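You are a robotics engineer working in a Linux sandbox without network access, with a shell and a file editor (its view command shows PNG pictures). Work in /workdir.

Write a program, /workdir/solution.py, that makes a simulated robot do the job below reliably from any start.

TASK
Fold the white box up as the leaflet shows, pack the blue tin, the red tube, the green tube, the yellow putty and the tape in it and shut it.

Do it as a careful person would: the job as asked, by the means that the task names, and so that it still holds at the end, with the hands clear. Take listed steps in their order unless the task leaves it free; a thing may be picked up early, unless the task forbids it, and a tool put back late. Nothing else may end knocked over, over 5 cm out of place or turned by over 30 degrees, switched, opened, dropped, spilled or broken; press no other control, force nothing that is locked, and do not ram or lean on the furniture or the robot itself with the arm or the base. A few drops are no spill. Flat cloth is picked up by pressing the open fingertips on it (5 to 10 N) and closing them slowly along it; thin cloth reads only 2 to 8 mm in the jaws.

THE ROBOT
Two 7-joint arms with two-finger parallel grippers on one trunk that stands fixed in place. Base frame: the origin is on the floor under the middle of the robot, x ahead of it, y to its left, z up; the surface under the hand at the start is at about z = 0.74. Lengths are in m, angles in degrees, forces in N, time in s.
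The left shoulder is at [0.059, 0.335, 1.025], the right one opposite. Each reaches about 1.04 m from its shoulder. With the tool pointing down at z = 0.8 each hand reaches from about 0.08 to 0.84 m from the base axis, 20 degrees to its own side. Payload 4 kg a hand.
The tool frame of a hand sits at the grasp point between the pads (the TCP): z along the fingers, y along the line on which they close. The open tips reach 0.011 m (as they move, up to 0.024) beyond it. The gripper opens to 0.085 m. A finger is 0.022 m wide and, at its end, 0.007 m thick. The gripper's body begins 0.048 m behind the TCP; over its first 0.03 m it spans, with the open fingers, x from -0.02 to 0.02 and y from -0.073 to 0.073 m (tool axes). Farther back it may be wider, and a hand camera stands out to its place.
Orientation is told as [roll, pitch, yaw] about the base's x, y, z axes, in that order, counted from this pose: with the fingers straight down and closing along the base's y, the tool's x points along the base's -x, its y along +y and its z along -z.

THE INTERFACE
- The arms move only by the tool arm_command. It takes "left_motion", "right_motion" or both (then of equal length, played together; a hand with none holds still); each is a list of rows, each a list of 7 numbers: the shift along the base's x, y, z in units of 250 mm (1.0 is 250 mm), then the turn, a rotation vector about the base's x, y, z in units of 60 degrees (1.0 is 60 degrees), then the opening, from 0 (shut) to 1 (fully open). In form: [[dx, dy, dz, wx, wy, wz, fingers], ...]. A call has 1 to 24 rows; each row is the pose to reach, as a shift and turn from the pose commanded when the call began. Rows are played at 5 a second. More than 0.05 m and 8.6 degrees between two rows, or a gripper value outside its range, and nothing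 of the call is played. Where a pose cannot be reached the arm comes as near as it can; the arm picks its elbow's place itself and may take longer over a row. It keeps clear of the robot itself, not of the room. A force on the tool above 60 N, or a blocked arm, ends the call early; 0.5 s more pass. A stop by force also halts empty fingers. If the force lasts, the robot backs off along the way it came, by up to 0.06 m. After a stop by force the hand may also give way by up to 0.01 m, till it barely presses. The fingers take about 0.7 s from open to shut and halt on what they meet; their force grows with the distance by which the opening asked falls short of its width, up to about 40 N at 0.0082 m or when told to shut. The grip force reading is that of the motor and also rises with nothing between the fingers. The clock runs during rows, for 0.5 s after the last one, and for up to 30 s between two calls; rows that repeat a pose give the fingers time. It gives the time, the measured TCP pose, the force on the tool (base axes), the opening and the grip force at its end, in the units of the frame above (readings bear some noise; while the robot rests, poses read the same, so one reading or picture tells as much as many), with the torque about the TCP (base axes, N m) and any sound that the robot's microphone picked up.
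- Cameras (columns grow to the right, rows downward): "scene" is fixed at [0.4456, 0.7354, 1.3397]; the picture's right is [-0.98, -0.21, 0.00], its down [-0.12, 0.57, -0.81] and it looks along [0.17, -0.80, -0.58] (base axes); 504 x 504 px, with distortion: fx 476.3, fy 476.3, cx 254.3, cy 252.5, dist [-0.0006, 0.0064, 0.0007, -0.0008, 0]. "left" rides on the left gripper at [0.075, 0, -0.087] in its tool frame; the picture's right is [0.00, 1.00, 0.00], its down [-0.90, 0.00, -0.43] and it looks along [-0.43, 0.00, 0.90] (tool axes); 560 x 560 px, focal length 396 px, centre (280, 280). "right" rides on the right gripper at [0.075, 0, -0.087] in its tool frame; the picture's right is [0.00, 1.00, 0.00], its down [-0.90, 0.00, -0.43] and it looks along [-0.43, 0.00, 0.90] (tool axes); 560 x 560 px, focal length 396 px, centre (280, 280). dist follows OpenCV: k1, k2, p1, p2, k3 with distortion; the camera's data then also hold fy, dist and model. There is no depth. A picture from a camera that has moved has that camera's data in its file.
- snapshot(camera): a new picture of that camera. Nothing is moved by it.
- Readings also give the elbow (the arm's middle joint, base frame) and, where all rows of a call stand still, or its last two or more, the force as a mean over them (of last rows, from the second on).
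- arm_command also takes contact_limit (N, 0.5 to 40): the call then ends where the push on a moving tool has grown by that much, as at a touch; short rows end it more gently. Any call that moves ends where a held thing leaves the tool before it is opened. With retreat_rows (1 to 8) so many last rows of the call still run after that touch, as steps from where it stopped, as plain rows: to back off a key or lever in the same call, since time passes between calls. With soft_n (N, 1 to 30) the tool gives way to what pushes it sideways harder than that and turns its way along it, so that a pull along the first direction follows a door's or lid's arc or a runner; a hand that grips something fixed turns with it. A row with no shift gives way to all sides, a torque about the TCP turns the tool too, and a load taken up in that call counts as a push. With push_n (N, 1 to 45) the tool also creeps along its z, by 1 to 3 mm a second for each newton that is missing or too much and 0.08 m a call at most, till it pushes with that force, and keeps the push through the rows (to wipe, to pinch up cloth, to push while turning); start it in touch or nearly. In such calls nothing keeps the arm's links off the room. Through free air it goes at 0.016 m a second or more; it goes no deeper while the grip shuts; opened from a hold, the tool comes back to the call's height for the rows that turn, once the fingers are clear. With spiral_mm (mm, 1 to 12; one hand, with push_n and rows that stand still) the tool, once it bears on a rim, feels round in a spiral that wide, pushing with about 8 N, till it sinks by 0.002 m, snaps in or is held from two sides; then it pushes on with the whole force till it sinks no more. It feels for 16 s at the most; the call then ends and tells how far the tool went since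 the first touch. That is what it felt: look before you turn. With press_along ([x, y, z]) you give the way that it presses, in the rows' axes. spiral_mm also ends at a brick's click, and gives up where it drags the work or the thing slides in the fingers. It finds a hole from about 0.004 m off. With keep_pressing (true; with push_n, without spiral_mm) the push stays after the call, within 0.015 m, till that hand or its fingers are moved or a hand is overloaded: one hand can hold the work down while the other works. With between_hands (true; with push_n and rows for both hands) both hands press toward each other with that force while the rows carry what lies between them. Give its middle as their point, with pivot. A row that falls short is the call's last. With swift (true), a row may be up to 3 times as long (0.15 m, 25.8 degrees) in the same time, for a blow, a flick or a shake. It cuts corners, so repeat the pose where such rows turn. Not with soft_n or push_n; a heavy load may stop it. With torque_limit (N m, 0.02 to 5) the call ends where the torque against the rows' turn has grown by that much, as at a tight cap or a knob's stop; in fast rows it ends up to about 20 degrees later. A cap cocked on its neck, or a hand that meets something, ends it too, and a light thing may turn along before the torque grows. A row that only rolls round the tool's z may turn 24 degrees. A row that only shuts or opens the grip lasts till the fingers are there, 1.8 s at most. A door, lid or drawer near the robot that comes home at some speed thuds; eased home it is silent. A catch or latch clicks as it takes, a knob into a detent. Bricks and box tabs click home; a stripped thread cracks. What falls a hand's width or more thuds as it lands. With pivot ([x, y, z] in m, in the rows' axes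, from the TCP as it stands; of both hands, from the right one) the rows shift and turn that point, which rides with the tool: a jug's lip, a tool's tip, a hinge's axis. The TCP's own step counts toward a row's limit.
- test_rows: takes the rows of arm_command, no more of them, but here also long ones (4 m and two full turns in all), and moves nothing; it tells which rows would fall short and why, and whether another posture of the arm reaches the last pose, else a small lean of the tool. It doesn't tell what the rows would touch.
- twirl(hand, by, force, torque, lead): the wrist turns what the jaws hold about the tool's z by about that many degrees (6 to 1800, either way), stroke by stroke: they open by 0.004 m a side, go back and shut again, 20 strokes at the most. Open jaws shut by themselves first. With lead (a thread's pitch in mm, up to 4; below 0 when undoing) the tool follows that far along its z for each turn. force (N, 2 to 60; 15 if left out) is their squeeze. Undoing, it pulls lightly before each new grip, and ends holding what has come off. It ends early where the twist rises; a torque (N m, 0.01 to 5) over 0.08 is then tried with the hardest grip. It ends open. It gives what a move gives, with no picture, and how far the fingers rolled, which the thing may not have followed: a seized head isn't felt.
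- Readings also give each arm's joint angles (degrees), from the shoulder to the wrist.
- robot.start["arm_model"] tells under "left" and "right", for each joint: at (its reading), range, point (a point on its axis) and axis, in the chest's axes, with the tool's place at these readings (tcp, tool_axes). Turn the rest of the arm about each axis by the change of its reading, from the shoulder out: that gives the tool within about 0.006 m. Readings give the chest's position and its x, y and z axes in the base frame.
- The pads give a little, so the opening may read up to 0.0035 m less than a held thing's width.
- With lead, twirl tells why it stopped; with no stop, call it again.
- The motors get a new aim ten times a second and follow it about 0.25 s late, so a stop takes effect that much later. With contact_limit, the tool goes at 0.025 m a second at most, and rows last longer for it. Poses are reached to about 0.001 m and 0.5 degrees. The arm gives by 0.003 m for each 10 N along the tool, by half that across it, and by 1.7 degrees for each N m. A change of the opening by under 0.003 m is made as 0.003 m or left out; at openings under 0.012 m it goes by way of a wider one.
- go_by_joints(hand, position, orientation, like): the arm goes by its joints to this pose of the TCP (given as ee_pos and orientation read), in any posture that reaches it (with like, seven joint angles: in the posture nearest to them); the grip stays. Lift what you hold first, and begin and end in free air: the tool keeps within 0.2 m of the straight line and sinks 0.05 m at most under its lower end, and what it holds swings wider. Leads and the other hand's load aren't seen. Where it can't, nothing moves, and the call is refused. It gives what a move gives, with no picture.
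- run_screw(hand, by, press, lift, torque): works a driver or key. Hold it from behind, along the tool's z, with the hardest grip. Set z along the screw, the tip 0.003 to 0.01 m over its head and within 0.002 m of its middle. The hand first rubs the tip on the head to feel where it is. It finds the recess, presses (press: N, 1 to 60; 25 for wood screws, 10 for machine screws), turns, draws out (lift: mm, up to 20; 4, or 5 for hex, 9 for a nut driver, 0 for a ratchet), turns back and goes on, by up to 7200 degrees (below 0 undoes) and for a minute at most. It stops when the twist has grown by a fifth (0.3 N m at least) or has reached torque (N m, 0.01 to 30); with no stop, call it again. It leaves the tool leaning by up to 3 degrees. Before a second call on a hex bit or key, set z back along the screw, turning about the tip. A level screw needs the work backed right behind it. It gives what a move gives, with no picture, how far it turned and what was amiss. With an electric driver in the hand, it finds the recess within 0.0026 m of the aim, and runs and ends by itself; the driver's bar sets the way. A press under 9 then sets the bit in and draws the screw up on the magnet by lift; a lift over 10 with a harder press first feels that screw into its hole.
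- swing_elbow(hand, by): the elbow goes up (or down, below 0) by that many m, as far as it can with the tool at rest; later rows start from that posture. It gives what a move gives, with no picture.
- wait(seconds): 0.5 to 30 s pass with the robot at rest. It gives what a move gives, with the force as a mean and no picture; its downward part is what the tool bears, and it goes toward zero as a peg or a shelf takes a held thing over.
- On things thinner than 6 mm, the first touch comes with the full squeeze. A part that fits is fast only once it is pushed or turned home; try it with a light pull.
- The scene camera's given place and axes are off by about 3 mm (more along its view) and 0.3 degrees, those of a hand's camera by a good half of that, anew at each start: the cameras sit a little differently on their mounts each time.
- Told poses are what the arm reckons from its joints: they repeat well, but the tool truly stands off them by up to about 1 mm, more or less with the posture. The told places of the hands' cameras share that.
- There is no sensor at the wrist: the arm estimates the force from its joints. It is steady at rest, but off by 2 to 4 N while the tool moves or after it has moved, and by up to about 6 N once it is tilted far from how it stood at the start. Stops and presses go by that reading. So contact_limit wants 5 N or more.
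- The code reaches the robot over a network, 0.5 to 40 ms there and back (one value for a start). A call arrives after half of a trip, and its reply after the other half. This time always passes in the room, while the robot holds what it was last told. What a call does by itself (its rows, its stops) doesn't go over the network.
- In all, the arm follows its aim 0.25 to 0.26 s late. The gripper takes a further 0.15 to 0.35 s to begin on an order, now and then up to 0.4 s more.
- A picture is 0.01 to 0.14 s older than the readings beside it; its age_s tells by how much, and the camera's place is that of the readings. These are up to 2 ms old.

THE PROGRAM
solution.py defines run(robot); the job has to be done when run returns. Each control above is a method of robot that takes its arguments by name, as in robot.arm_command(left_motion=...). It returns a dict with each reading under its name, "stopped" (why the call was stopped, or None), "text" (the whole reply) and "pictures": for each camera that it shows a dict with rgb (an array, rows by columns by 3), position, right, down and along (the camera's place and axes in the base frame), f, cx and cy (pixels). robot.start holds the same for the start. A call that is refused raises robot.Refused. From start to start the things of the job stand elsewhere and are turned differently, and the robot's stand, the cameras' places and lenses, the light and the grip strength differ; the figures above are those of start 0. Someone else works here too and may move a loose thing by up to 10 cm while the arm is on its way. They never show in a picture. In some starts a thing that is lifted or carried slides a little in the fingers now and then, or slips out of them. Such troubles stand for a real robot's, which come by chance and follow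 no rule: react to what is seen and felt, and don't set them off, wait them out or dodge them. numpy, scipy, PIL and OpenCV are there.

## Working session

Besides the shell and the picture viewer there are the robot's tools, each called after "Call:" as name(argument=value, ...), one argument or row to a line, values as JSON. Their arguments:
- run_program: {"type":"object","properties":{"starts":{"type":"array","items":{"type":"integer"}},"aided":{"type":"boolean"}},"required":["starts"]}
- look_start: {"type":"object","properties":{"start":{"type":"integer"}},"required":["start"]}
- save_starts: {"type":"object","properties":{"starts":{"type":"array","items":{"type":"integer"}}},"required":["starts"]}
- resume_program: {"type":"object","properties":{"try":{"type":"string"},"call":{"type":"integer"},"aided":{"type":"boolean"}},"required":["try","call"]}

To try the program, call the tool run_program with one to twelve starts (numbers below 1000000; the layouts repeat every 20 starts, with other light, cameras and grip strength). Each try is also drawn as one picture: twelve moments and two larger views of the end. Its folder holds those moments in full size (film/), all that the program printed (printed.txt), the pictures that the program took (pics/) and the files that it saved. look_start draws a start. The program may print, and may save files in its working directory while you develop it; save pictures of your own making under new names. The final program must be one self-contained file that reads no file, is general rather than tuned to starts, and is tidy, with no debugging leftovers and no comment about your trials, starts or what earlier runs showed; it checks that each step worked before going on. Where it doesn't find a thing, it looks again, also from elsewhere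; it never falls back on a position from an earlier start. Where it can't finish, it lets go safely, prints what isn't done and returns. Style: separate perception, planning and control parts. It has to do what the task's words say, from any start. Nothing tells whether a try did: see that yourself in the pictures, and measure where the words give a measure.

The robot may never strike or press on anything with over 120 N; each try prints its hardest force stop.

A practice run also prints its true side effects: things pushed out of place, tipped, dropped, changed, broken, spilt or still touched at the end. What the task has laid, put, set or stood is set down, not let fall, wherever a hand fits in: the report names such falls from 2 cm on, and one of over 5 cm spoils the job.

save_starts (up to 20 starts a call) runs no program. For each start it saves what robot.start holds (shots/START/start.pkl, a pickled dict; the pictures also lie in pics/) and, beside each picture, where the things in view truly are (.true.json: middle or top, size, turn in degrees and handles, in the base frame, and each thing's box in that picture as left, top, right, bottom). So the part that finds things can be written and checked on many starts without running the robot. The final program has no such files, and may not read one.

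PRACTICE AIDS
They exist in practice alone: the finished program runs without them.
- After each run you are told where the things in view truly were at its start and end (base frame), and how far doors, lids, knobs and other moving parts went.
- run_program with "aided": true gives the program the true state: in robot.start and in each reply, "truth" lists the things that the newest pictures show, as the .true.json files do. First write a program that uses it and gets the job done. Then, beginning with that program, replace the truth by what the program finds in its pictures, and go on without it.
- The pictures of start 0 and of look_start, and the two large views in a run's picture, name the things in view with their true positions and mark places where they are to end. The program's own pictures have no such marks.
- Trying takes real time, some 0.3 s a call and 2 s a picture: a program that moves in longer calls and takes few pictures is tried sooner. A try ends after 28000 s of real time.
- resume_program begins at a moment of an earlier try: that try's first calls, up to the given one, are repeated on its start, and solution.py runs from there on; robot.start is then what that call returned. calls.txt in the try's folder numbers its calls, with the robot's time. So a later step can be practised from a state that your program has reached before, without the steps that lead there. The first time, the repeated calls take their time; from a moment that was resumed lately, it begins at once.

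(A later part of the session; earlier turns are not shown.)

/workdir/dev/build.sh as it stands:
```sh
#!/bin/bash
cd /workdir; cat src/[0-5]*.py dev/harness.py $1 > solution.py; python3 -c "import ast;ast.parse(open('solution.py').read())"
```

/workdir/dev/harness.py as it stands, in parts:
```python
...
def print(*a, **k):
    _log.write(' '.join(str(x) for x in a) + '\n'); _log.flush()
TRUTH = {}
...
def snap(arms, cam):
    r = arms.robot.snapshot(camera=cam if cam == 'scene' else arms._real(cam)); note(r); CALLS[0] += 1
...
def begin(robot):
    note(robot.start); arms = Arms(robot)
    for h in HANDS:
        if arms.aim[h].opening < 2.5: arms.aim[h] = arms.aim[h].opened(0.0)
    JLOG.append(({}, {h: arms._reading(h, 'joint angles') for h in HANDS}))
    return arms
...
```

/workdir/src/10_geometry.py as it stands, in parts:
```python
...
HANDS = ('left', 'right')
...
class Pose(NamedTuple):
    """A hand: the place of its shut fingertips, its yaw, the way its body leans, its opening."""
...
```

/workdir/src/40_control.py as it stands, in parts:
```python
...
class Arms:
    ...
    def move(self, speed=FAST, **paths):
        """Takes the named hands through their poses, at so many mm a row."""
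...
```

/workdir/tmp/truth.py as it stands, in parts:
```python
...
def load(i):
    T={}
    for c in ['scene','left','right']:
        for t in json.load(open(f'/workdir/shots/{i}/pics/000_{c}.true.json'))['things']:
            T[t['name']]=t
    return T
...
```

View /workdir/tmp/m.png

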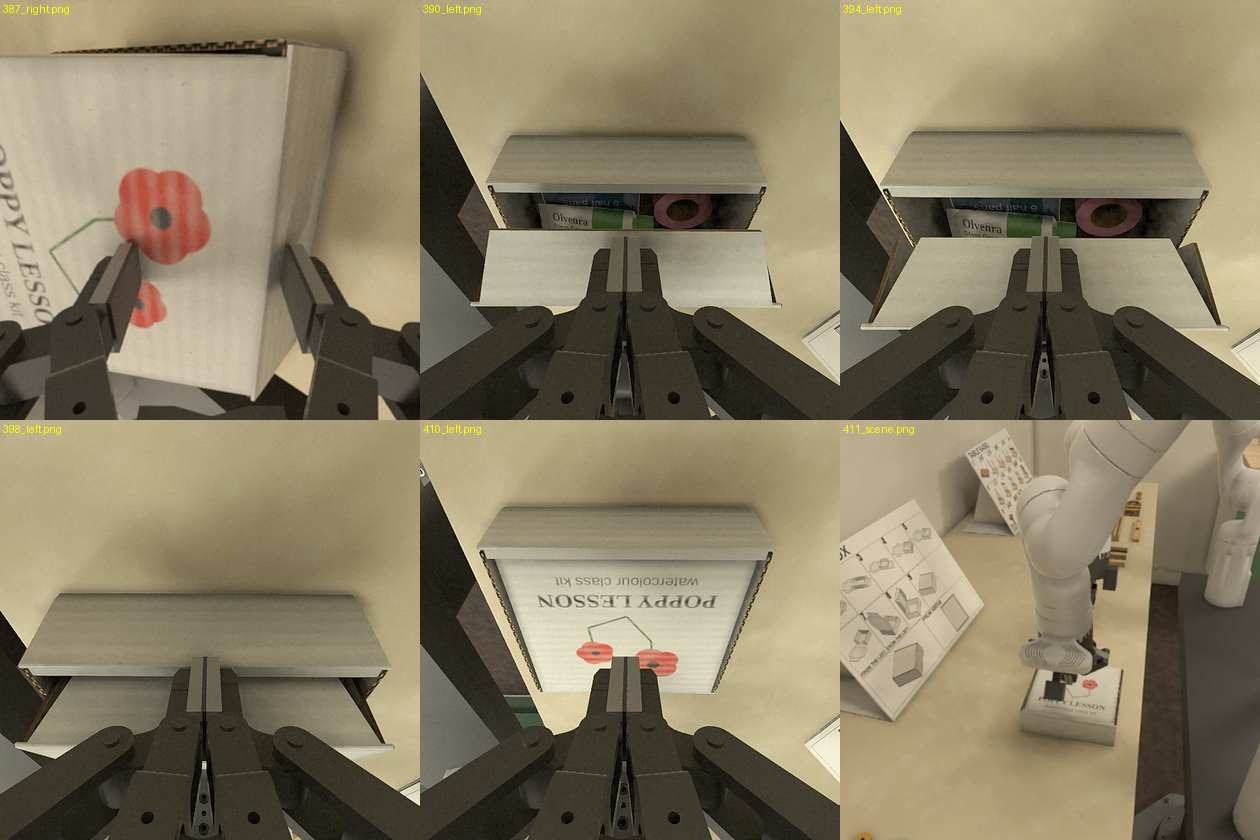

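```bash
cd /workdir && (git init -q 2>/dev/null; printf 'runs/\nshots/\ntmp/\nstart0/\n' > .gitignore; git add -A >/dev/null 2>&1; git -c user.name=a -c user.email=a@b commit -qm "aided sequence complete" ; git log --oneline | head -3); ls shots/0 shots/0/pics; cat tmp/rect.py tmp/edge.py tmp/truth.py | head -120
python3 - <<'EOF'
import cv2, numpy as np, glob
ims=[]
for s in range(20):
    f=glob.glob(f'/workdir/shots/{s}/pics/*scene.png')[0]
    im=cv2.resize(cv2.imread(f),(380,380),interpolation=cv2.INTER_AREA); cv2.putText(im,str(s),(5,20),0,0.7,(0,255,255),2); ims.append(im)
cv2.imwrite('/workdir/tmp/m.png',np.vstack([np.hstack(ims[i*5:i*5+5]) for i in range(4)]))
EOF
```

```text
shots/0:
pics
start.pkl

shots/0/pics:
000_left.json
000_left.png
000_left.true.json
000_right.json
000_right.png
000_right.true.json
000_scene.json
000_scene.png
000_scene.true.json
import json, numpy as np, cv2
def loadpic(path):
    d=json.load(open(path+'.json')); d['rgb']=cv2.cvtColor(cv2.imread(path+'.png'),cv2.COLOR_BGR2RGB); return d
def project(c,P):
    Q=P-np.array(c['position']); z=Q@np.array(c['along']); x=Q@np.array(c['right'])/z; y=Q@np.array(c['down'])/z
    if 'dist' in c:
        k1,k2,p1,p2,k3=c['dist']; r2=x*x+y*y; k=1+k1*r2+k2*r2*r2+k3*r2**3
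        x,y=x*k+2*p1*x*y+p2*(r2+2*x*x), y*k+p1*(r2+2*y*y)+2*p2*x*y
    return np.stack([c['f']*x+c['cx'],c.get('fy',c['f'])*y+c['cy']],-1)
if __name__=='__main__':
    c=loadpic('runs/002_start9/pics/013_right')
    a=np.radians(-178.9); R=np.array([[np.cos(a),-np.sin(a),0],[np.sin(a),np.cos(a),0],[0,0,1]])
    s=3.5
    v,u=np.meshgrid(np.arange(-190,320,1/s),np.arange(-145,145,1/s))
    P=np.stack([u/1000,v/1000,0*u],-1)@R.T+[0.435,0.039,0.7415]
    m=(project(c,P)-0.5).astype(np.float32)
    im=cv2.remap(c['rgb'],m[...,0],m[...,1],cv2.INTER_CUBIC)
    im=np.clip(im*1.6,0,255).astype(np.uint8)
    for y in range(-190,320,10):
        for x in range(-140,145,10):
            cv2.circle(im,(int((y+190)*s),int((x+145)*s)),2 if x%50==0 and y%50==0 else 1,(255,0,0) if x%50==0 or y%50==0 else (0,0,255),-1)
    for y in range(-150,320,50): cv2.putText(im,str(y),(int((y+190)*s)-10,14),0,0.5,(255,255,255))
    for x in range(-100,145,50): cv2.putText(im,str(x),(0,int((x+145)*s)+4),0,0.5,(255,255,255))
    cv2.imwrite('tmp/rect.png',im[...,::-1])
import sys; sys.path.insert(0,'tmp')
from rect import *
from truth import load
import pickle
def back(c,uv,z):
    d=np.array(c['along'])+np.outer((uv[:,0]-c['cx'])/c['f'],c['right'])+np.outer((uv[:,1]-c['cy'])/c['f'],c['down'])
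    return np.array(c['position'])+d*((z-c['position'][2])/d[:,2])[:,None]
for i in range(20):
    d=pickle.load(open(f'shots/{i}/start.pkl','rb'))
    T=load(i); b=T['white box']
    ims=[]
    X,Y=np.meshgrid(np.arange(1.05,0.15,-0.002),np.arange(0.7,-0.6,-0.002),indexing='ij')
    P=np.stack([X,Y,0*X+0.74],-1)
    m=(project(d['pictures']['scene'],P)-.5).astype(np.float32)
    im=cv2.remap(d['pictures']['scene']['rgb'],m[...,0],m[...,1],cv2.INTER_LINEAR)
    for x in np.arange(0.2,1.05,0.1): cv2.line(im,(0,int((1.05-x)/.002)),(8,int((1.05-x)/.002)),(255,0,0))
    cv2.line(im,(350,440),(350,450),(255,0,0))
    cv2.putText(im,str(i),(10,20),0,0.7,(255,255,0),2)
    cv2.imwrite(f'tmp/top{i}.png',im[...,::-1])
W=np.vstack([np.hstack([cv2.resize(cv2.imread(f'tmp/top{r*4+c}.png'),(490,339),interpolation=cv2.INTER_AREA) for c in range(4)]) for r in range(5)])
cv2.imwrite('tmp/m.png',W)
c=loadpic('runs/002_start9/pics/013_right'); print(back(c,np.array([[0,4.5],[560,8.]]),0.74))
import json, numpy as np, pickle
def load(i):
    T={}
    for c in ['scene','left','right']:
        for t in json.load(open(f'/workdir/shots/{i}/pics/000_{c}.true.json'))['things']:
            T[t['name']]=t
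    return T
if __name__=='__main__':
    allp={}
    for i in range(20):
        T=load(i)
        d=pickle.load(open(f'/workdir/shots/{i}/start.pkl','rb'))
        b=T['white box']
        print(i,'box',b['centre'],b['size'],b['yaw'],'L',d['left_ee_pos'],'R',d['right_ee_pos'])
        print('    ',' | '.join(f"{n} {T[n]['centre'][:2]} {T[n]['yaw']}" for n in ['blue tin','red tube','green tube','yellow putty','tape'] if n in T), [n for n in T if not n.startswith('white box') and n not in ['blue tin','red tube','green tube','yellow putty','tape']])
        a=np.radians(b['yaw']); R=np.array([[np.cos(a),-np.sin(a),0],[np.sin(a),np.cos(a),0],[0,0,1]])
        for n,t in T.items():
            if 'pivot' in t:
                c=np.array(b['centre'])
                allp.setdefault(n,[]).append(np.r_[R.T@(t['centre']-c),R.T@(t['pivot']-c),R.T@t['axis'],t['shut_open'], R.T@(t['handles'][0]-c) if 'handles' in t else [0,0,0]])
    np.set_printoptions(precision=4,suppress=True,linewidth=200)
    for n,v in allp.items():
        print(n,len(v)); print('   ',np.mean(v,0)); print('   ',np.std(v,0))bash: git: command not found
bash: git: command not found
```

View /workdir/tmp/m.png

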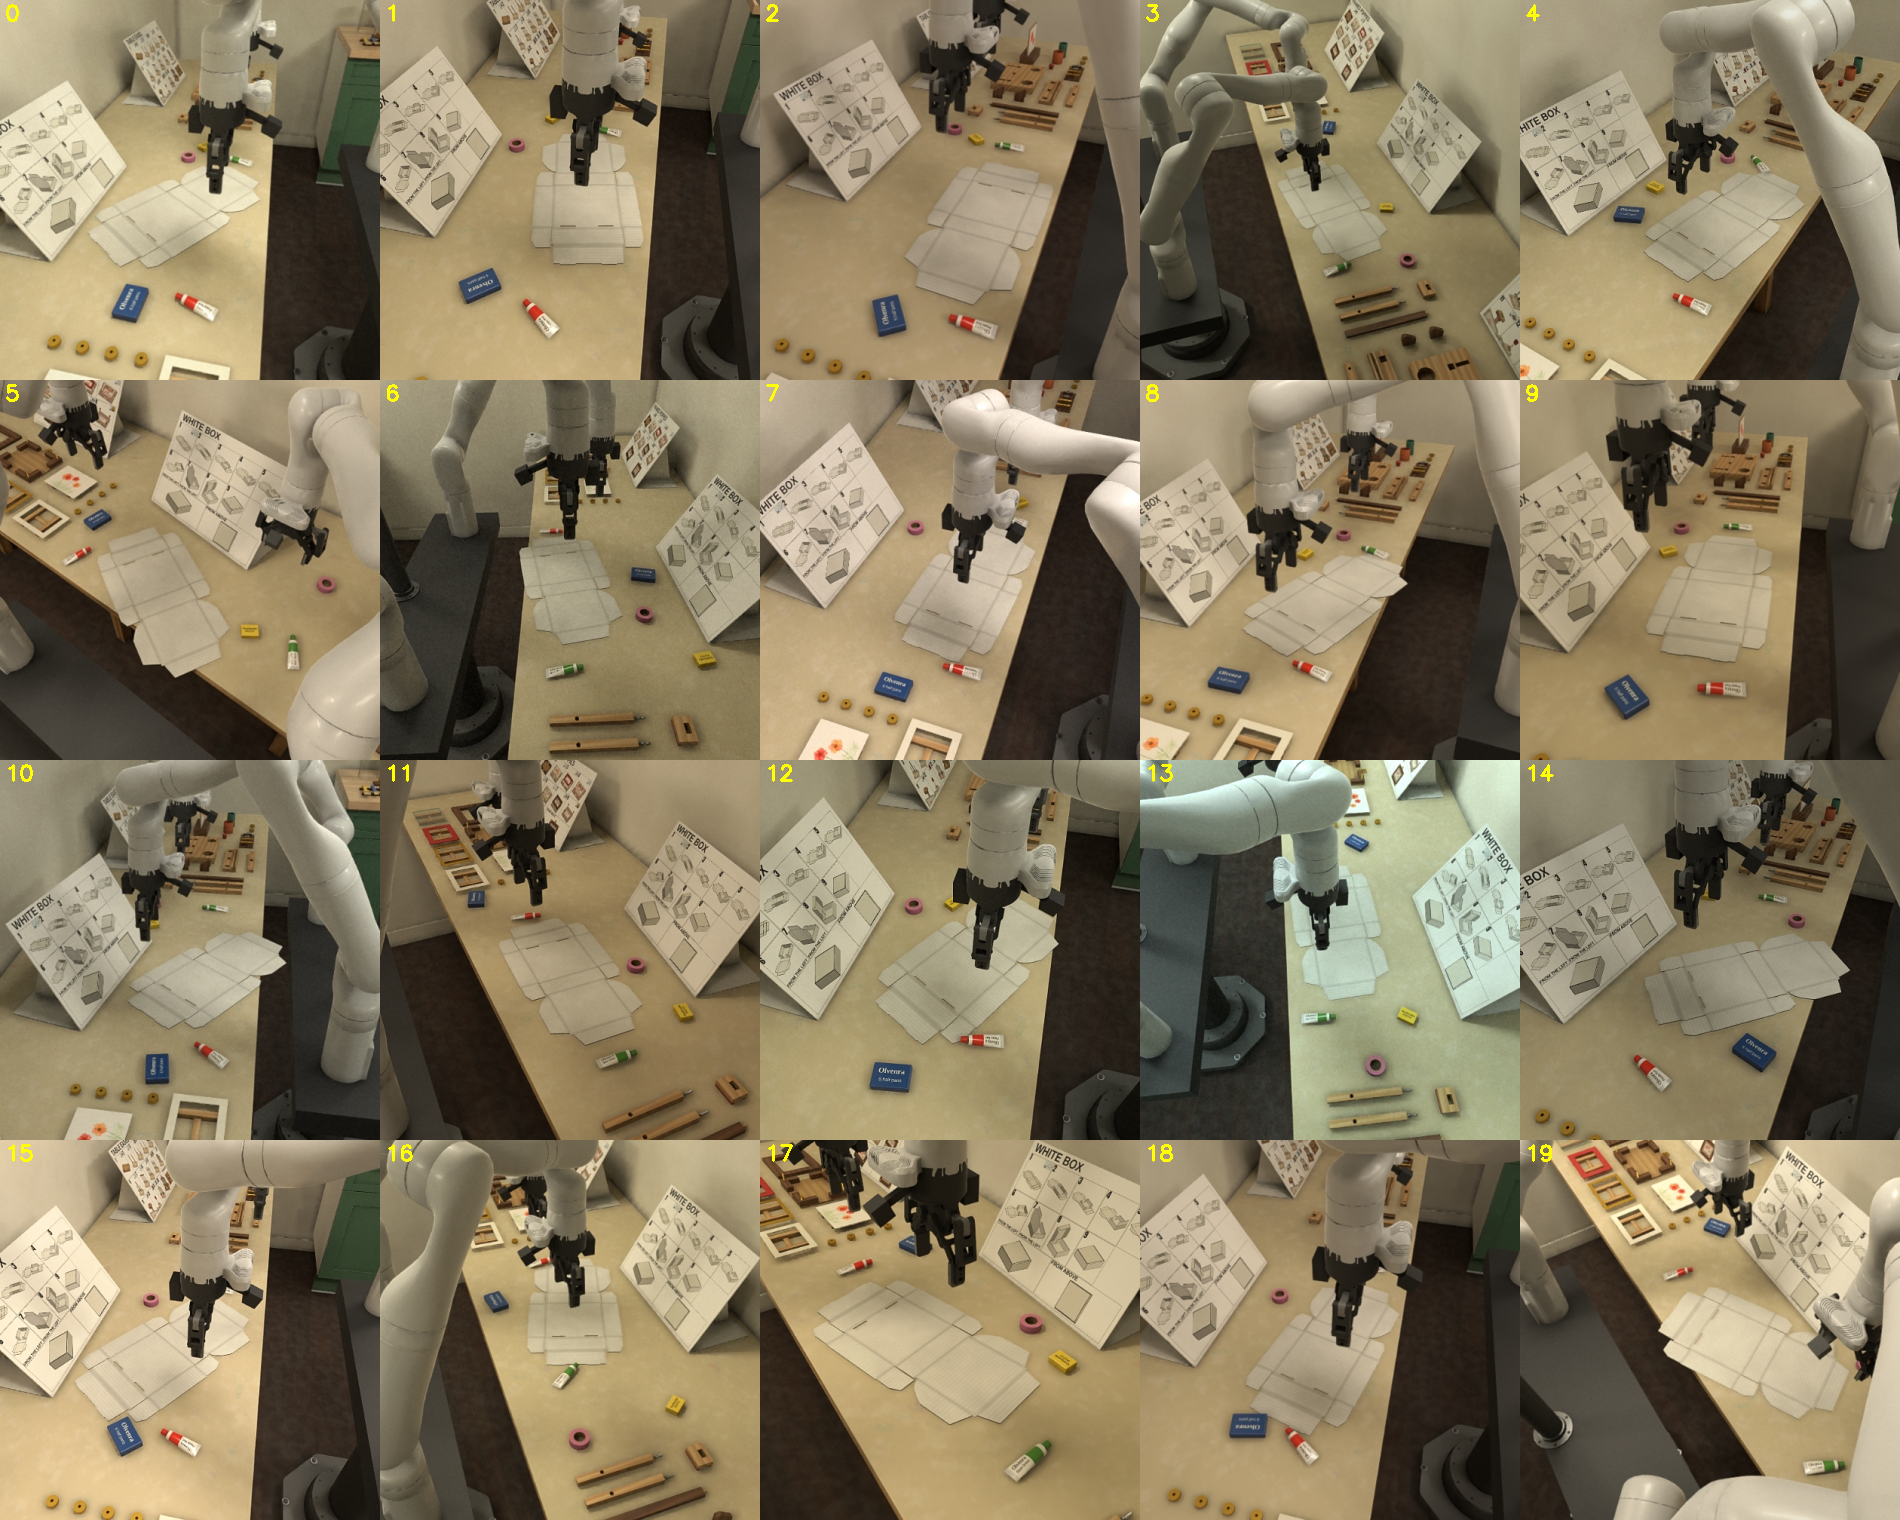

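```bash
cd /workdir && mkdir -p snap && cp -r src snap/src_033 && python3 - <<'EOF'
import cv2, numpy as np, glob, pickle, sys
sys.path.insert(0,'tmp')
from truth import load
ims=[]
for s in range(20):
  for c in ('left','right'):
    f=glob.glob(f'/workdir/shots/{s}/pics/*{c}.png')[0]
    im=cv2.resize(cv2.imread(f),(240,240),interpolation=cv2.INTER_AREA); cv2.putText(im,str(s)+c[0],(5,20),0,0.7,(0,255,255),2); ims.append(im)
  d=pickle.load(open(f'shots/{s}/start.pkl','rb')); T=load(s); b=T['white box']
  print(s,'box',[round(v*1000) for v in b['centre'][:2]],b['yaw'],'L',[round(v*1000) for v in d['left_ee_pos']],'R',[round(v*1000) for v in d['right_ee_pos']], ' '.join(f"{n.split()[-1][:3]}({T[n]['centre'][0]*1000:.0f},{T[n]['centre'][1]*1000:.0f})" for n in ['blue tin','red tube','green tube','yellow putty','tape'] if n in T))
cv2.imwrite('/workdir/tmp/m.png',np.vstack([np.hstack(ims[i*8:i*8+8]) for i in range(5)]))
EOF
```

```text
0 box [667, 48] 143.0 L [508, 193, 988] R [510, -188, 1008] tin(655,324) tub(530,303) tub(503,-265) put(624,-333) tap(665,-253)
1 box [513, 52] -168.0 L [483, 249, 1043] R [516, -173, 976] tin(683,328) tub(547,371) tub(505,-272) put(683,-308) tap(753,-145)
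2 box [392, -35] -1.0 L [451, 93, 1033] R [489, -238, 1038] tin(469,357) tub(319,320) tub(426,-308) put(531,-310) tap(615,-345)
3 box [568, -62] -171.0 L [533, 107, 973] R [484, -246, 996] tin(694,313) tub(543,261) tub(522,-398) put(756,-193) tap(736,-429)
4 box [531, 71] 169.0 L [503, 206, 999] R [483, -249, 1036] tin(753,139) tub(448,313) tub(562,-258) put(765,5) tap(663,-240)
5 box [448, 220] 152.0 L [465, 420, 1044] R [533, -108, 1002] tin(510,501) tub(368,442) tub(474,-214) put(458,-99) tap(710,-189)
6 box [415, 98] -170.0 L [522, 150, 998] R [427, -171, 1074] tin(665,40) tub(377,305) tub(412,-293) put(747,-278) tap(633,-128)
7 box [566, 66] 173.0 L [506, 199, 1030] R [505, -203, 972] tin(626,359) tub(497,270) tub(512,-267) put(510,-349) tap(772,-143)
8 box [557, 173] 159.0 L [525, 417, 998] R [531, -115, 974] tin(632,479) tub(482,393) tub(486,-141) put(675,-58) tap(606,-209)
9 box [435, 39] -179.0 L [500, 212, 1052] R [509, -189, 1024] tin(528,340) tub(368,287) tub(438,-324) put(602,-139) tap(603,-275)
10 box [415, 78] 145.0 L [505, 202, 985] R [496, -223, 997] tin(456,401) tub(348,340) tub(409,-334) put(593,-204) tap(616,-332)
11 box [557, -8] 179.0 L [511, 186, 998] R [427, -169, 1073] tin(444,359) tub(549,207) tub(531,-379) put(736,-324) tap(725,-130)
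12 box [611, -1] 150.0 L [527, 134, 1028] R [496, -222, 1041] tin(670,273) tub(517,154) tub(567,-352) put(670,-228) tap(770,-190)
13 box [551, 40] -177.0 L [446, 110, 1067] R [495, -224, 1012] tin(665,322) tub(529,265) tub(476,-318) put(703,-338) tap(599,-453)
14 box [505, 94] 133.0 L [490, 235, 1046] R [507, -196, 999] tin(373,259) tub(537,378) tub(508,-301) put(692,-235) tap(410,-211)
15 box [675, 8] 143.0 L [529, 125, 980] R [456, -296, 1037] tin(672,226) tub(556,215) tub(544,-317) put(646,-398) tap(739,-224)
16 box [551, 129] -18.0 L [487, 240, 999] R [448, -102, 1039] tin(360,273) tub(546,428) tub(458,-73) put(667,-252) tap(420,-267)
17 box [536, 29] -163.0 L [514, 176, 981] R [511, -184, 1026] tin(723,296) tub(552,289) tub(560,-368) put(750,-231) tap(772,-110)
18 box [580, 115] 166.0 L [486, 243, 1047] R [527, -129, 1010] tin(678,314) tub(561,330) tub(515,-257) put(643,-217) tap(742,-82)
19 box [426, -9] -152.0 L [521, 156, 974] R [462, -287, 1044] tin(615,348) tub(418,253) tub(417,-396) put(607,-405) tap(670,-261)
```

View /workdir/tmp/m.png

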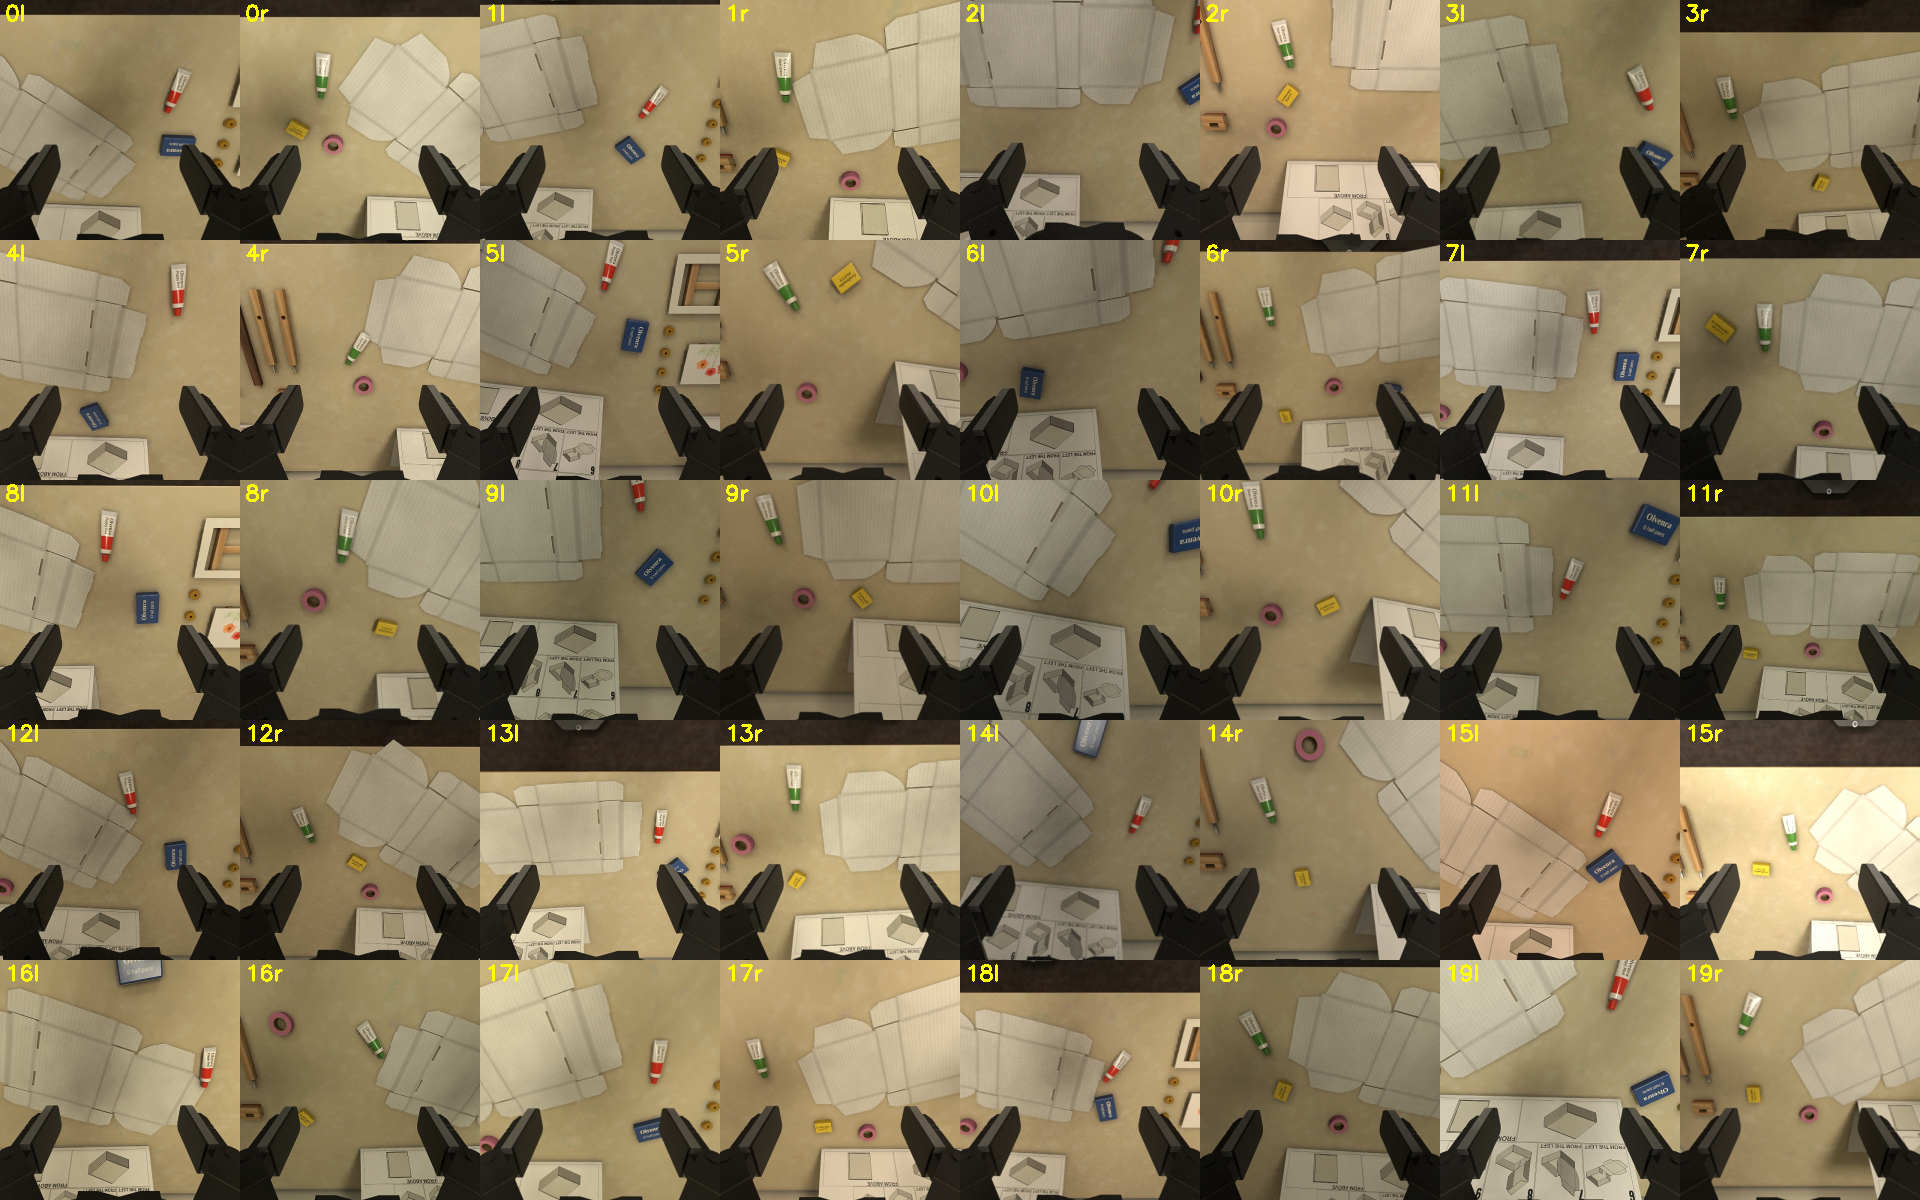

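```bash
cd /workdir && cat > dev/e3.py <<'EOF'
def run(robot):
    arms = begin(robot)
    def shots():
        for h in HANDS: snap(arms, h)
    arms.move(left=Pose(340, 230, 330, 0, opening=85), right=Pose(340, -230, 330, 0, opening=85)); shots()
    snap(arms, 'scene')
    arms.move(left=Pose(500, 150, 280, 180, -15, 0, opening=85), right=Pose(500, -150, 280, -180, -15, 0, opening=85)); shots()
    _pickle.dump(TRUTH, open('truth.pkl', 'wb'))
EOF
dev/build.sh dev/e3.py; cat dev/dry.py dev/drystub.py dev/kin.py
```

```text
"""offline dry run: python3 dev/dry.py [edges]"""
import sys, os, glob, pickle; sys.path.insert(0, '/workdir/dev')
import numpy as np
from kin import ARM, target, Rot
os.chdir('/workdir/tmp')
G = {}
exec(''.join(open(f).read() for f in sorted(glob.glob('/workdir/src/[0-5]*.py'))) + open('/workdir/dev/harness.py').read(), G)
def seg(p, q): return np.linspace(p, q, 12)
class Fake:
    def __init__(s):
        st = pickle.load(open('/workdir/shots/9/start.pkl', 'rb'))
        s.q = {h: np.radians(st[h + '_joint angles']) for h in ARM}; s.g = {h: 1.0 for h in ARM}; s.t = 0; s.n = 0
        s.cmd = {h: ARM[h].fk(s.q[h])[:2] for h in ARM}; s.reset(); s.start = s.reply()
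    def reset(s): s.m = dict(err=0, mast=999, arms=999, hands=999, j4=0, j6=0, j7=0, xmax=0, low=999, sing=99)
    def reply(s):
        r = dict(stopped=None, text='', clock=s.t); s.n += 1
        for h in ARM:
            p, R = s.cmd[h]; r[h + '_ee_pos'] = p; r[h + '_orientation'] = Rot.from_matrix(R @ np.diag([-1, 1, -1])).as_euler('xyz', degrees=True)
            r[h + '_width'] = s.g[h] * .085; r[h + '_joint angles'] = np.degrees(s.q[h]); r[h + '_elbow'] = ARM[h].fk(s.q[h])[2][3]
            r[h + '_contact_force'] = [0, 0, max(0, 741.5 - (p[2] + R[2, 2] * .024) * 1000) * 2.7]; r[h + '_grasp_force'] = 0
        return r
    def check(s):
        L = {}; H = {}; m = s.m
        for h in ARM:
            x, R, P, A = ARM[h].fk(s.q[h]); L[h] = np.vstack([seg(P[1], P[3]), seg(P[3], P[5])]) * 1000
            m['mast'] = min(m['mast'], np.hypot(L[h][:, 0] + 80, L[h][:, 1]).min() - 70)
            q = np.degrees(s.q[h]); m['j4'] = max(m['j4'], q[3]); m['j6'] = max(m['j6'], abs(q[5])); m['j7'] = max(m['j7'], abs(q[6])); m['sing'] = min(m['sing'], abs(q[5]))
            class P_: opening = s.g[h] * 85; axes = R; tip = x * 1000 + R[:, 2] * 24 - [0, 0, 740]
            H[h] = G['hand_points'](P_); body = H[h][:len(G['_BODY'])]
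            m['xmax'] = max(m['xmax'], (H[h][:, 0] - 0.35 * H[h][:, 2])[H[h][:, 2] < 290].max() if (H[h][:, 2] < 290).any() else 0); m['low'] = min(m['low'], body[:, 2].min())
        d = np.linalg.norm(L['left'][:, None] - L['right'], axis=2).min() - 100
        for h, o in (('left', 'right'), ('right', 'left')): d = min(d, G['cKDTree'](H[h] + [0, 0, 740]).query(L[o])[0].min() - 50)
        m['arms'] = min(m['arms'], d); m['hands'] = min(m['hands'], G['cKDTree'](H['left']).query(H['right'])[0].min())
    def arm_command(s, **k):
        rows = {h: k[h + '_motion'] for h in ARM if h + '_motion' in k}; base = dict(s.cmd)
        for i in range(len(next(iter(rows.values())))):
            for h in rows:
                r = np.array(rows[h][i]); new = (base[h][0] + r[:3] * .25, Rot.from_rotvec(r[3:6] * 60, degrees=True).as_matrix() @ base[h][1]); s.g[h] = r[6]
                assert np.linalg.norm(new[0] - s.cmd[h][0]) < .05 and Rot.from_matrix(new[1] @ s.cmd[h][1].T).magnitude() < np.radians(8.6)
                s.cmd[h] = new; s.q[h], e = ARM[h].ik(s.q[h], *new, it=10); s.m['err'] = max(s.m['err'], e)
            s.check(); s.t += .2
        s.t += .5
        return s.reply()
    def wait(s, seconds): s.t += seconds; return s.reply()
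    def swing_elbow(s, hand, by):
        A = ARM[hand]; z0 = A.fk(s.q[hand])[2][3][2]
        for _ in range(150):
            x, r, P, X = A.fk(s.q[hand]); J = np.vstack([np.cross(X, x - P).T, X.T]); n = np.linalg.svd(J)[2][-1]
            c = [A.ik(s.q[hand] + d * n * .03, *s.cmd[hand]) for d in (-1, 1)]; z = [A.fk(q)[2][3][2] * np.sign(by) - (e > .3) for q, e in c]
            if max(z) <= P[3][2] * np.sign(by) or abs(P[3][2] - z0) >= abs(by): break
            s.q[hand] = c[int(np.argmax(z))][0]; s.check()
        s.t += 2
        return s.reply()
if __name__ == '__main__':
    import builtins
    G['print'] = lambda *a, **k: None; G['show'] = lambda *a: None; G['snap'] = lambda *a: None
    G['Arms']._play = G['_play0']
    exec(open('/workdir/dev/drystub.py').read(), G)
    res = {}
    for edge in [float(x) for x in sys.argv[1].split(',')] if len(sys.argv) > 1 else (238, 320, 425):
        f = Fake(); job = G['dry_job'](f, edge)
        for st in G['DRY_STAGES']:
            f.reset(); getattr(job, st)(); f.m['xmax'] -= edge; res.setdefault(st, []).append(dict(f.m))
        builtins.print('edge', edge, 'time %.0f calls %d' % (f.t, f.n))
    for st, ms in res.items():
        builtins.print('%-16s' % st, ' '.join('%s %s' % (k, '/'.join('%.0f' % m[k] for m in ms)) for k in ms[0]))
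DRY_STAGES = 'slide_to_edge loosen_wing loosen_far loosen_flap loosen_inner fold_sides fold_ears fold_front tuck_front seat_tabs shift_tray fold_back fold_lid_flaps pack shut_lid'.split()
def dry_job(f, edge):
    Job.look = lambda self, *a, **k: self.box
    Job.find = lambda self, n: (edge + 150, {'b': 340, 'r': 290}.get(n[0], -300), 20)
    job = Job(Arms(f)); job.edge = edge; job.box = Box(edge + 200, 60, 180)
    return job
import numpy as np, pickle
from scipy.spatial.transform import Rotation as Rot
_m = pickle.load(open('/workdir/shots/9/start.pkl', 'rb'))['arm_model']
CH = np.array([0, 0, 1.0248])
def _rot(a, t):
    K = np.array([[0, -a[2], a[1]], [a[2], 0, -a[0]], [-a[1], a[0], 0]]); return np.eye(3) + np.sin(t) * K + (1 - np.cos(t)) * K @ K
class Arm:
    def __init__(s, h):
        m = _m[h]; s.at = np.radians(m['at']); s.P = np.array(m['point']) + CH; s.A = np.array(m['axis']); s.A /= np.linalg.norm(s.A, axis=1)[:, None]
        s.tcp = np.array(m['tcp']) + CH; s.R = Rot.from_matrix(np.array(m['tool_axes']).T).as_matrix(); s.lim = np.radians(m['range'])
    def fk(s, q):
        R = np.eye(3); t = np.zeros(3); P = []; A = []
        for i in range(7):
            P.append(R @ s.P[i] + t); A.append(R @ s.A[i])
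            r = _rot(s.A[i], q[i] - s.at[i]); t = t + R @ (s.P[i] - r @ s.P[i]); R = R @ r
        return R @ s.tcp + t, R @ s.R, np.array(P), np.array(A)
    def ik(s, q, p, R, W=np.ones(7), pull=0.0, home=None, it=6):
        for k in range(it):
            x, r, P, A = s.fk(q)
            e = np.r_[p - x, Rot.from_matrix(R @ r.T).as_rotvec()]
            if np.abs(e).max() < 1e-4 and k: break
            J = np.vstack([np.cross(A, x - P).T, A.T]); w = W.copy()
            for _ in range(3):
                Jp = (J * w).T @ np.linalg.inv((J * w) @ J.T + 1e-5 * np.eye(6)); dq = Jp @ e
                if k == 0 and pull: dq = dq + (np.eye(7) - Jp @ J) @ (home - q) * pull
                bad = ((q + dq < s.lim[:, 0]) | (q + dq > s.lim[:, 1])) & (w > 1e-6)
                if not bad.any(): break
                w = np.where(bad, 1e-7, w)
            q = np.clip(q + dq * min(1, 0.2 / max(np.abs(dq).max(), 1e-9)), s.lim[:, 0], s.lim[:, 1])
        x, r, P, A = s.fk(q)
        return q, np.linalg.norm(p - x) * 1000 + np.degrees(Rot.from_matrix(R @ r.T).magnitude())
ARM = {h: Arm(h) for h in ('left', 'right')}
def target(pose):
    lean = Rot.from_rotvec([-pose[5], pose[4], 0], degrees=True).as_matrix(); R = lean @ _rot([0, 0, 1], np.radians(pose[3])) @ np.diag([-1., 1, -1])
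    return (np.array(pose[:3]) + [0, 0, 740] - R[:, 2] * 24) / 1000, R
if __name__ == '__main__':
    import glob
    np.set_printoptions(precision=0, suppress=True, linewidth=200)
    L = pickle.load(open(glob.glob('/workdir/runs/019*/**/jlog.pkl', recursive=True)[0], 'rb'))
    for h in ('left',):
        for i in range(1, 33):
            q = np.radians(L[i - 1][1][h])
            for pose in L[i][0].get(h, []): q, err = ARM[h].ik(q, *target(pose))
            print(L[i][1][h], np.degrees(q) - L[i][1][h], '%.1f' % err)
```

Call:
run_program(
  starts=[20,21,22],
  aided=true,
)

```text
start 20: the program ran to its end; ended at 7 s after 7 calls; force stops 0; side effects: none; picture: runs/034_start20/film.png
truly, at the start (base frame, m): white box middle [0.667, 0.048, 0.741], turned 143.0 degrees; blue tin middle [0.655, 0.324, 0.749], turned -92.0 degrees; white box inside top [0.666, 0.047, 0.742], turned 143.0 degrees; red tube middle [0.53, 0.303, 0.748], turned -18.0 degrees; green tube middle [0.503, -0.265, 0.748], turned -8.0 degrees; yellow putty middle [0.624, -0.333, 0.748], turned -124.0 degrees; tape middle [0.665, -0.253, 0.749], turned 2.0 degrees; white box right side middle [0.583, 0.112, 0.741], turned to -0.0 degrees (shut 90.0, open 0.0); white box right front ear middle [0.645, 0.193, 0.741], turned to -0.0 degrees (shut 90.0, open 0.0); white box right back ear middle [0.523, 0.033, 0.741], turned to 0.0 degrees (shut 90.0, open 0.0); white box lid flap middle [0.493, -0.18, 0.741], turned to 0.0 degrees (shut 90.0, open 0.0); white box front wall middle [0.727, 0.127, 0.741], turned to -0.0 degrees (shut 90.0, open 0.0); white box wall top middle [0.744, 0.149, 0.741], turned to -0.0 degrees (shut 90.0, open 0.0); frame thumb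 nut middle [0.598, 0.43, 0.746], turned -90.0 degrees; white box back wall middle [0.606, -0.032, 0.741], turned to -0.0 degrees (shut 90.0, open 0.0); white box right lid wing middle [0.47, -0.052, 0.741], turned to 0.0 degrees (shut 90.0, open 0.0)
truly, at the end (base frame, m): white box middle [0.667, 0.048, 0.741], turned 143.0 degrees; blue tin middle [0.655, 0.324, 0.749], turned -92.0 degrees; white box inside top [0.666, 0.047, 0.742], turned 143.0 degrees; red tube middle [0.53, 0.303, 0.748], turned -18.0 degrees; green tube middle [0.503, -0.265, 0.748], turned -8.0 degrees; yellow putty middle [0.624, -0.333, 0.748], turned -124.0 degrees; tape middle [0.665, -0.253, 0.749], turned 2.0 degrees; white box lid flap middle [0.493, -0.18, 0.741], turned to 0.0 degrees (shut 90.0, open 0.0); white box lid middle [0.548, -0.108, 0.741], turned to 0.0 degrees (shut 90.0, open 0.0); white box right side middle [0.583, 0.112, 0.741], turned to -0.0 degrees (shut 90.0, open 0.0); white box right lid wing middle [0.47, -0.052, 0.741], turned to 0.0 degrees (shut 90.0, open 0.0); white box right back ear middle [0.523, 0.033, 0.741], turned to 0.0 degrees (shut 90.0, open 0.0); white box left lid wing middle [0.623, -0.168, 0.741], turned to 0.0 degrees (shut 90.0, open 0.0); white box right front ear middle [0.645, 0.193, 0.741], turned to -0.0 degrees (shut 90.0, open 0.0); white box back wall middle [0.606, -0.032, 0.741], turned to -0.0 degrees (shut 90.0, open 0.0); white box left back ear middle [0.69, -0.095, 0.741], turned to 0.0 degrees (shut 90.0, open 0.0)
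truly, parts that move: white box right side turns from 90 (shut) to 0 (open) degrees: -0 at the start, -0 to -0 on the way, -0 at the end; white box right front ear turns from 90 (shut) to 0 (open) degrees: -0 at the start, -0 to -0 on the way, -0 at the end; white box right back ear turns from 90 (shut) to 0 (open) degrees: 0 at the start, 0 to 0 on the way, 0 at the end; white box lid flap turns from 90 (shut) to 0 (open) degrees: 0 at the start, 0 to 0 on the way, 0 at the end; white box front wall turns from 90 (shut) to 0 (open) degrees: -0 at the start, -0 to -0 on the way, -0 at the end; white box wall top turns from 90 (shut) to 0 (open) degrees: -0 at the start, -0 to -0 on the way, -0 at the end; white box back wall turns from 90 (shut) to 0 (open) degrees: -0 at the start, -0 to -0 on the way, -0 at the end; white box right lid wing turns from 90 (shut) to 0 (open) degrees: 0 at the start, 0 to 0 on the way, 0 at the end

start 21: the program ran to its end; ended at 8 s after 7 calls; force stops 0; side effects: none; picture: runs/034_start21/film.png
truly, at the start (base frame, m): white box middle [0.513, 0.052, 0.741], turned -168.0 degrees; blue tin middle [0.683, 0.328, 0.749], turned 40.0 degrees; white box inside top [0.513, 0.05, 0.742], turned -168.0 degrees; red tube middle [0.547, 0.371, 0.748], turned -36.0 degrees; green tube middle [0.505, -0.272, 0.748], turned -3.0 degrees; yellow putty middle [0.683, -0.308, 0.748], turned 63.0 degrees; tape middle [0.753, -0.145, 0.749], turned 70.0 degrees; white box wall top middle [0.487, 0.176, 0.741], turned to -0.0 degrees (shut 90.0, open 0.0); white box inner wall middle [0.481, 0.202, 0.741], turned to -0.0 degrees (shut 90.0, open 0.0); white box front wall middle [0.492, 0.15, 0.741], turned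 to -0.0 degrees (shut 90.0, open 0.0); white box left front ear middle [0.595, 0.173, 0.741], turned to -0.0 degrees (shut 90.0, open 0.0); white box right lid wing middle [0.46, -0.162, 0.741], turned to 0.0 degrees (shut 90.0, open 0.0); white box lid flap middle [0.572, -0.229, 0.741], turned to 0.0 degrees (shut 90.0, open 0.0); white box right front ear middle [0.389, 0.13, 0.741], turned to -0.0 degrees (shut 90.0, open 0.0); white box lid middle [0.553, -0.14, 0.741], turned to 0.0 degrees (shut 90.0, open 0.0); white box left side middle [0.616, 0.073, 0.741], turned to -0.0 degrees (shut 90.0, open 0.0)
truly, at the end (base frame, m): white box middle [0.513, 0.052, 0.741], turned -168.0 degrees; blue tin middle [0.683, 0.328, 0.749], turned 40.0 degrees; white box inside top [0.513, 0.05, 0.742], turned -168.0 degrees; red tube middle [0.547, 0.371, 0.748], turned -36.0 degrees; green tube middle [0.505, -0.272, 0.748], turned -3.0 degrees; yellow putty middle [0.683, -0.308, 0.748], turned 63.0 degrees; tape middle [0.753, -0.145, 0.749], turned 70.0 degrees; white box front wall middle [0.492, 0.15, 0.741], turned to -0.0 degrees (shut 90.0, open 0.0); white box wall top middle [0.487, 0.176, 0.741], turned to -0.0 degrees (shut 90.0, open 0.0); white box right lid wing middle [0.46, -0.162, 0.741], turned to 0.0 degrees (shut 90.0, open 0.0); white box inner wall middle [0.481, 0.202, 0.741], turned to -0.0 degrees (shut 90.0, open 0.0); white box lid middle [0.553, -0.14, 0.741], turned to 0.0 degrees (shut 90.0, open 0.0); white box right back ear middle [0.43, -0.067, 0.741], turned to 0.0 degrees (shut 90.0, open 0.0); white box left front ear middle [0.595, 0.173, 0.741], turned to -0.0 degrees (shut 90.0, open 0.0); white box right front ear middle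 [0.389, 0.13, 0.741], turned to -0.0 degrees (shut 90.0, open 0.0); white box lid flap middle [0.572, -0.229, 0.741], turned to 0.0 degrees (shut 90.0, open 0.0)
truly, parts that move: white box wall top turns from 90 (shut) to 0 (open) degrees: -0 at the start, -0 to -0 on the way, -0 at the end; white box inner wall turns from 90 (shut) to 0 (open) degrees: -0 at the start, -0 to -0 on the way, -0 at the end; white box front wall turns from 90 (shut) to 0 (open) degrees: -0 at the start, -0 to -0 on the way, -0 at the end; white box left front ear turns from 90 (shut) to 0 (open) degrees: -0 at the start, -0 to -0 on the way, -0 at the end; white box right lid wing turns from 90 (shut) to 0 (open) degrees: 0 at the start, 0 to 0 on the way, 0 at the end; white box lid flap turns from 90 (shut) to 0 (open) degrees: 0 at the start, 0 to 0 on the way, 0 at the end; white box right front ear turns from 90 (shut) to 0 (open) degrees: -0 at the start, -0 to -0 on the way, -0 at the end; white box lid turns from 90 (shut) to 0 (open) degrees: 0 at the start, 0 to 0 on the way, 0 at the end

start 22: the program ran to its end; ended at 7 s after 7 calls; force stops 0; side effects: none; picture: runs/034_start22/film.png
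truly, at the start (base frame, m): white box middle [0.392, -0.035, 0.741], turned -1.0 degrees; blue tin middle [0.469, 0.357, 0.749], turned -51.0 degrees; white box inside top [0.392, -0.034, 0.742], turned -1.0 degrees; red tube middle [0.32, 0.32, 0.748], turned 2.0 degrees; green tube middle [0.426, -0.308, 0.748], turned 13.0 degrees; yellow putty middle [0.531, -0.31, 0.748], turned 142.0 degrees; tape middle [0.615, -0.346, 0.749], turned 118.0 degrees; white box right front ear middle [0.496, -0.138, 0.741], turned to -0.0 degrees (shut 90.0, open 0.0); white box inner wall middle [0.39, -0.189, 0.741], turned to -0.0 degrees (shut 90.0, open 0.0); white box right back ear middle [0.498, 0.063, 0.741], turned to 0.0 degrees (shut 90.0, open 0.0); white box back wall middle [0.393, 0.065, 0.741], turned to -0.0 degrees (shut 90.0, open 0.0); white box wall top middle [0.39, -0.162, 0.741], turned to -0.0 degrees (shut 90.0, open 0.0); white box right lid wing middle [0.49, 0.162, 0.741], turned to 0.0 degrees (shut 90.0, open 0.0); white box lid middle [0.394, 0.16, 0.741], turned to 0.0 degrees (shut 90.0, open 0.0); white box front wall middle [0.391, -0.135, 0.741], turned to -0.0 degrees (shut 90.0, open 0.0); easel upright middle [0.427, -0.465, 0.748], turned -90.0 degrees
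truly, at the end (base frame, m): white box middle [0.392, -0.035, 0.741], turned -1.0 degrees; blue tin middle [0.469, 0.357, 0.749], turned -51.0 degrees; white box inside top [0.392, -0.034, 0.742], turned -1.0 degrees; red tube middle [0.32, 0.32, 0.748], turned 2.0 degrees; green tube middle [0.426, -0.308, 0.748], turned 13.0 degrees; yellow putty middle [0.531, -0.31, 0.748], turned 142.0 degrees; tape middle [0.615, -0.346, 0.749], turned 118.0 degrees; white box right front ear middle [0.496, -0.138, 0.741], turned to -0.0 degrees (shut 90.0, open 0.0); white box right lid wing middle [0.49, 0.162, 0.741], turned to 0.0 degrees (shut 90.0, open 0.0); white box right back ear middle [0.498, 0.063, 0.741], turned to 0.0 degrees (shut 90.0, open 0.0); white box wall top middle [0.39, -0.162, 0.741], turned to -0.0 degrees (shut 90.0, open 0.0); white box front wall middle [0.391, -0.135, 0.741], turned to -0.0 degrees (shut 90.0, open 0.0); white box lid middle [0.394, 0.16, 0.741], turned to 0.0 degrees (shut 90.0, open 0.0); white box inner wall middle [0.39, -0.189, 0.741], turned to -0.0 degrees (shut 90.0, open 0.0); white box right side middle [0.498, -0.036, 0.741], turned to -0.0 degrees (shut 90.0, open 0.0); white box back wall middle [0.393, 0.065, 0.741], turned to -0.0 degrees (shut 90.0, open 0.0)
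truly, parts that move: white box right front ear turns from 90 (shut) to 0 (open) degrees: -0 at the start, -0 to -0 on the way, -0 at the end; white box inner wall turns from 90 (shut) to 0 (open) degrees: -0 at the start, -0 to -0 on the way, -0 at the end; white box right back ear turns from 90 (shut) to 0 (open) degrees: 0 at the start, 0 to 0 on the way, 0 at the end; white box back wall turns from 90 (shut) to 0 (open) degrees: -0 at the start, -0 to -0 on the way, -0 at the end; white box wall top turns from 90 (shut) to 0 (open) degrees: -0 at the start, -0 to -0 on the way, -0 at the end; white box right lid wing turns from 90 (shut) to 0 (open) degrees: 0 at the start, 0 to 0 on the way, 0 at the end; white box lid turns from 90 (shut) to 0 (open) degrees: 0 at the start, 0 to 0 on the way, 0 at the end; white box front wall turns from 90 (shut) to 0 (open) degrees: -0 at the start, -0 to -0 on the way, -0 at the end
```

```bash
cd /workdir && ls runs/034_start20/pics; cat runs/034_start20/pics/*left.json | head -c 900; python3 - <<'EOF'
import cv2, numpy as np, glob
rows=[]
for s in (20,21,22):
    fs=sorted(f for f in glob.glob(f'/workdir/runs/034_start{s}/pics/*.png') if 'scene' not in f)[-4:]
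    rows.append(np.hstack([cv2.resize(cv2.imread(f),(420,420),interpolation=cv2.INTER_AREA) for f in fs]))
cv2.imwrite('/workdir/tmp/m.png',np.vstack(rows))
EOF
```

```text
000_left.json
000_left.png
000_right.json
000_right.png
000_scene.json
000_scene.png
002_left.json
002_left.png
003_right.json
003_right.png
004_scene.json
004_scene.png
007_left.json
007_left.png
008_right.json
008_right.png
{"position": [0.4306, 0.1976, 1.0884], "right": [-0.0007, 1.0, 0.0006], "down": [0.9021, 0.0004, 0.4315], "along": [0.4315, 0.0009, -0.9021], "f": 396.0, "cx": 280.0, "cy": 280.0, "age_s": 0.028}{"position": [0.2633, 0.2293, 1.1803], "right": [-0.0011, 1.0, 0.0001], "down": [0.9002, 0.001, 0.4356], "along": [0.4356, 0.0007, -0.9002], "f": 396.0, "cx": 280.0, "cy": 280.0, "age_s": 0.043}{"position": [0.5439, 0.1494, 1.1464], "right": [-0.0025, -1.0, 0.0015], "down": [-0.9833, 0.0027, 0.1816], "along": [-0.1816, -0.001, -0.9834], "f": 396.0, "cx": 280.0, "cy": 280.0, "age_s": 0.039}
```

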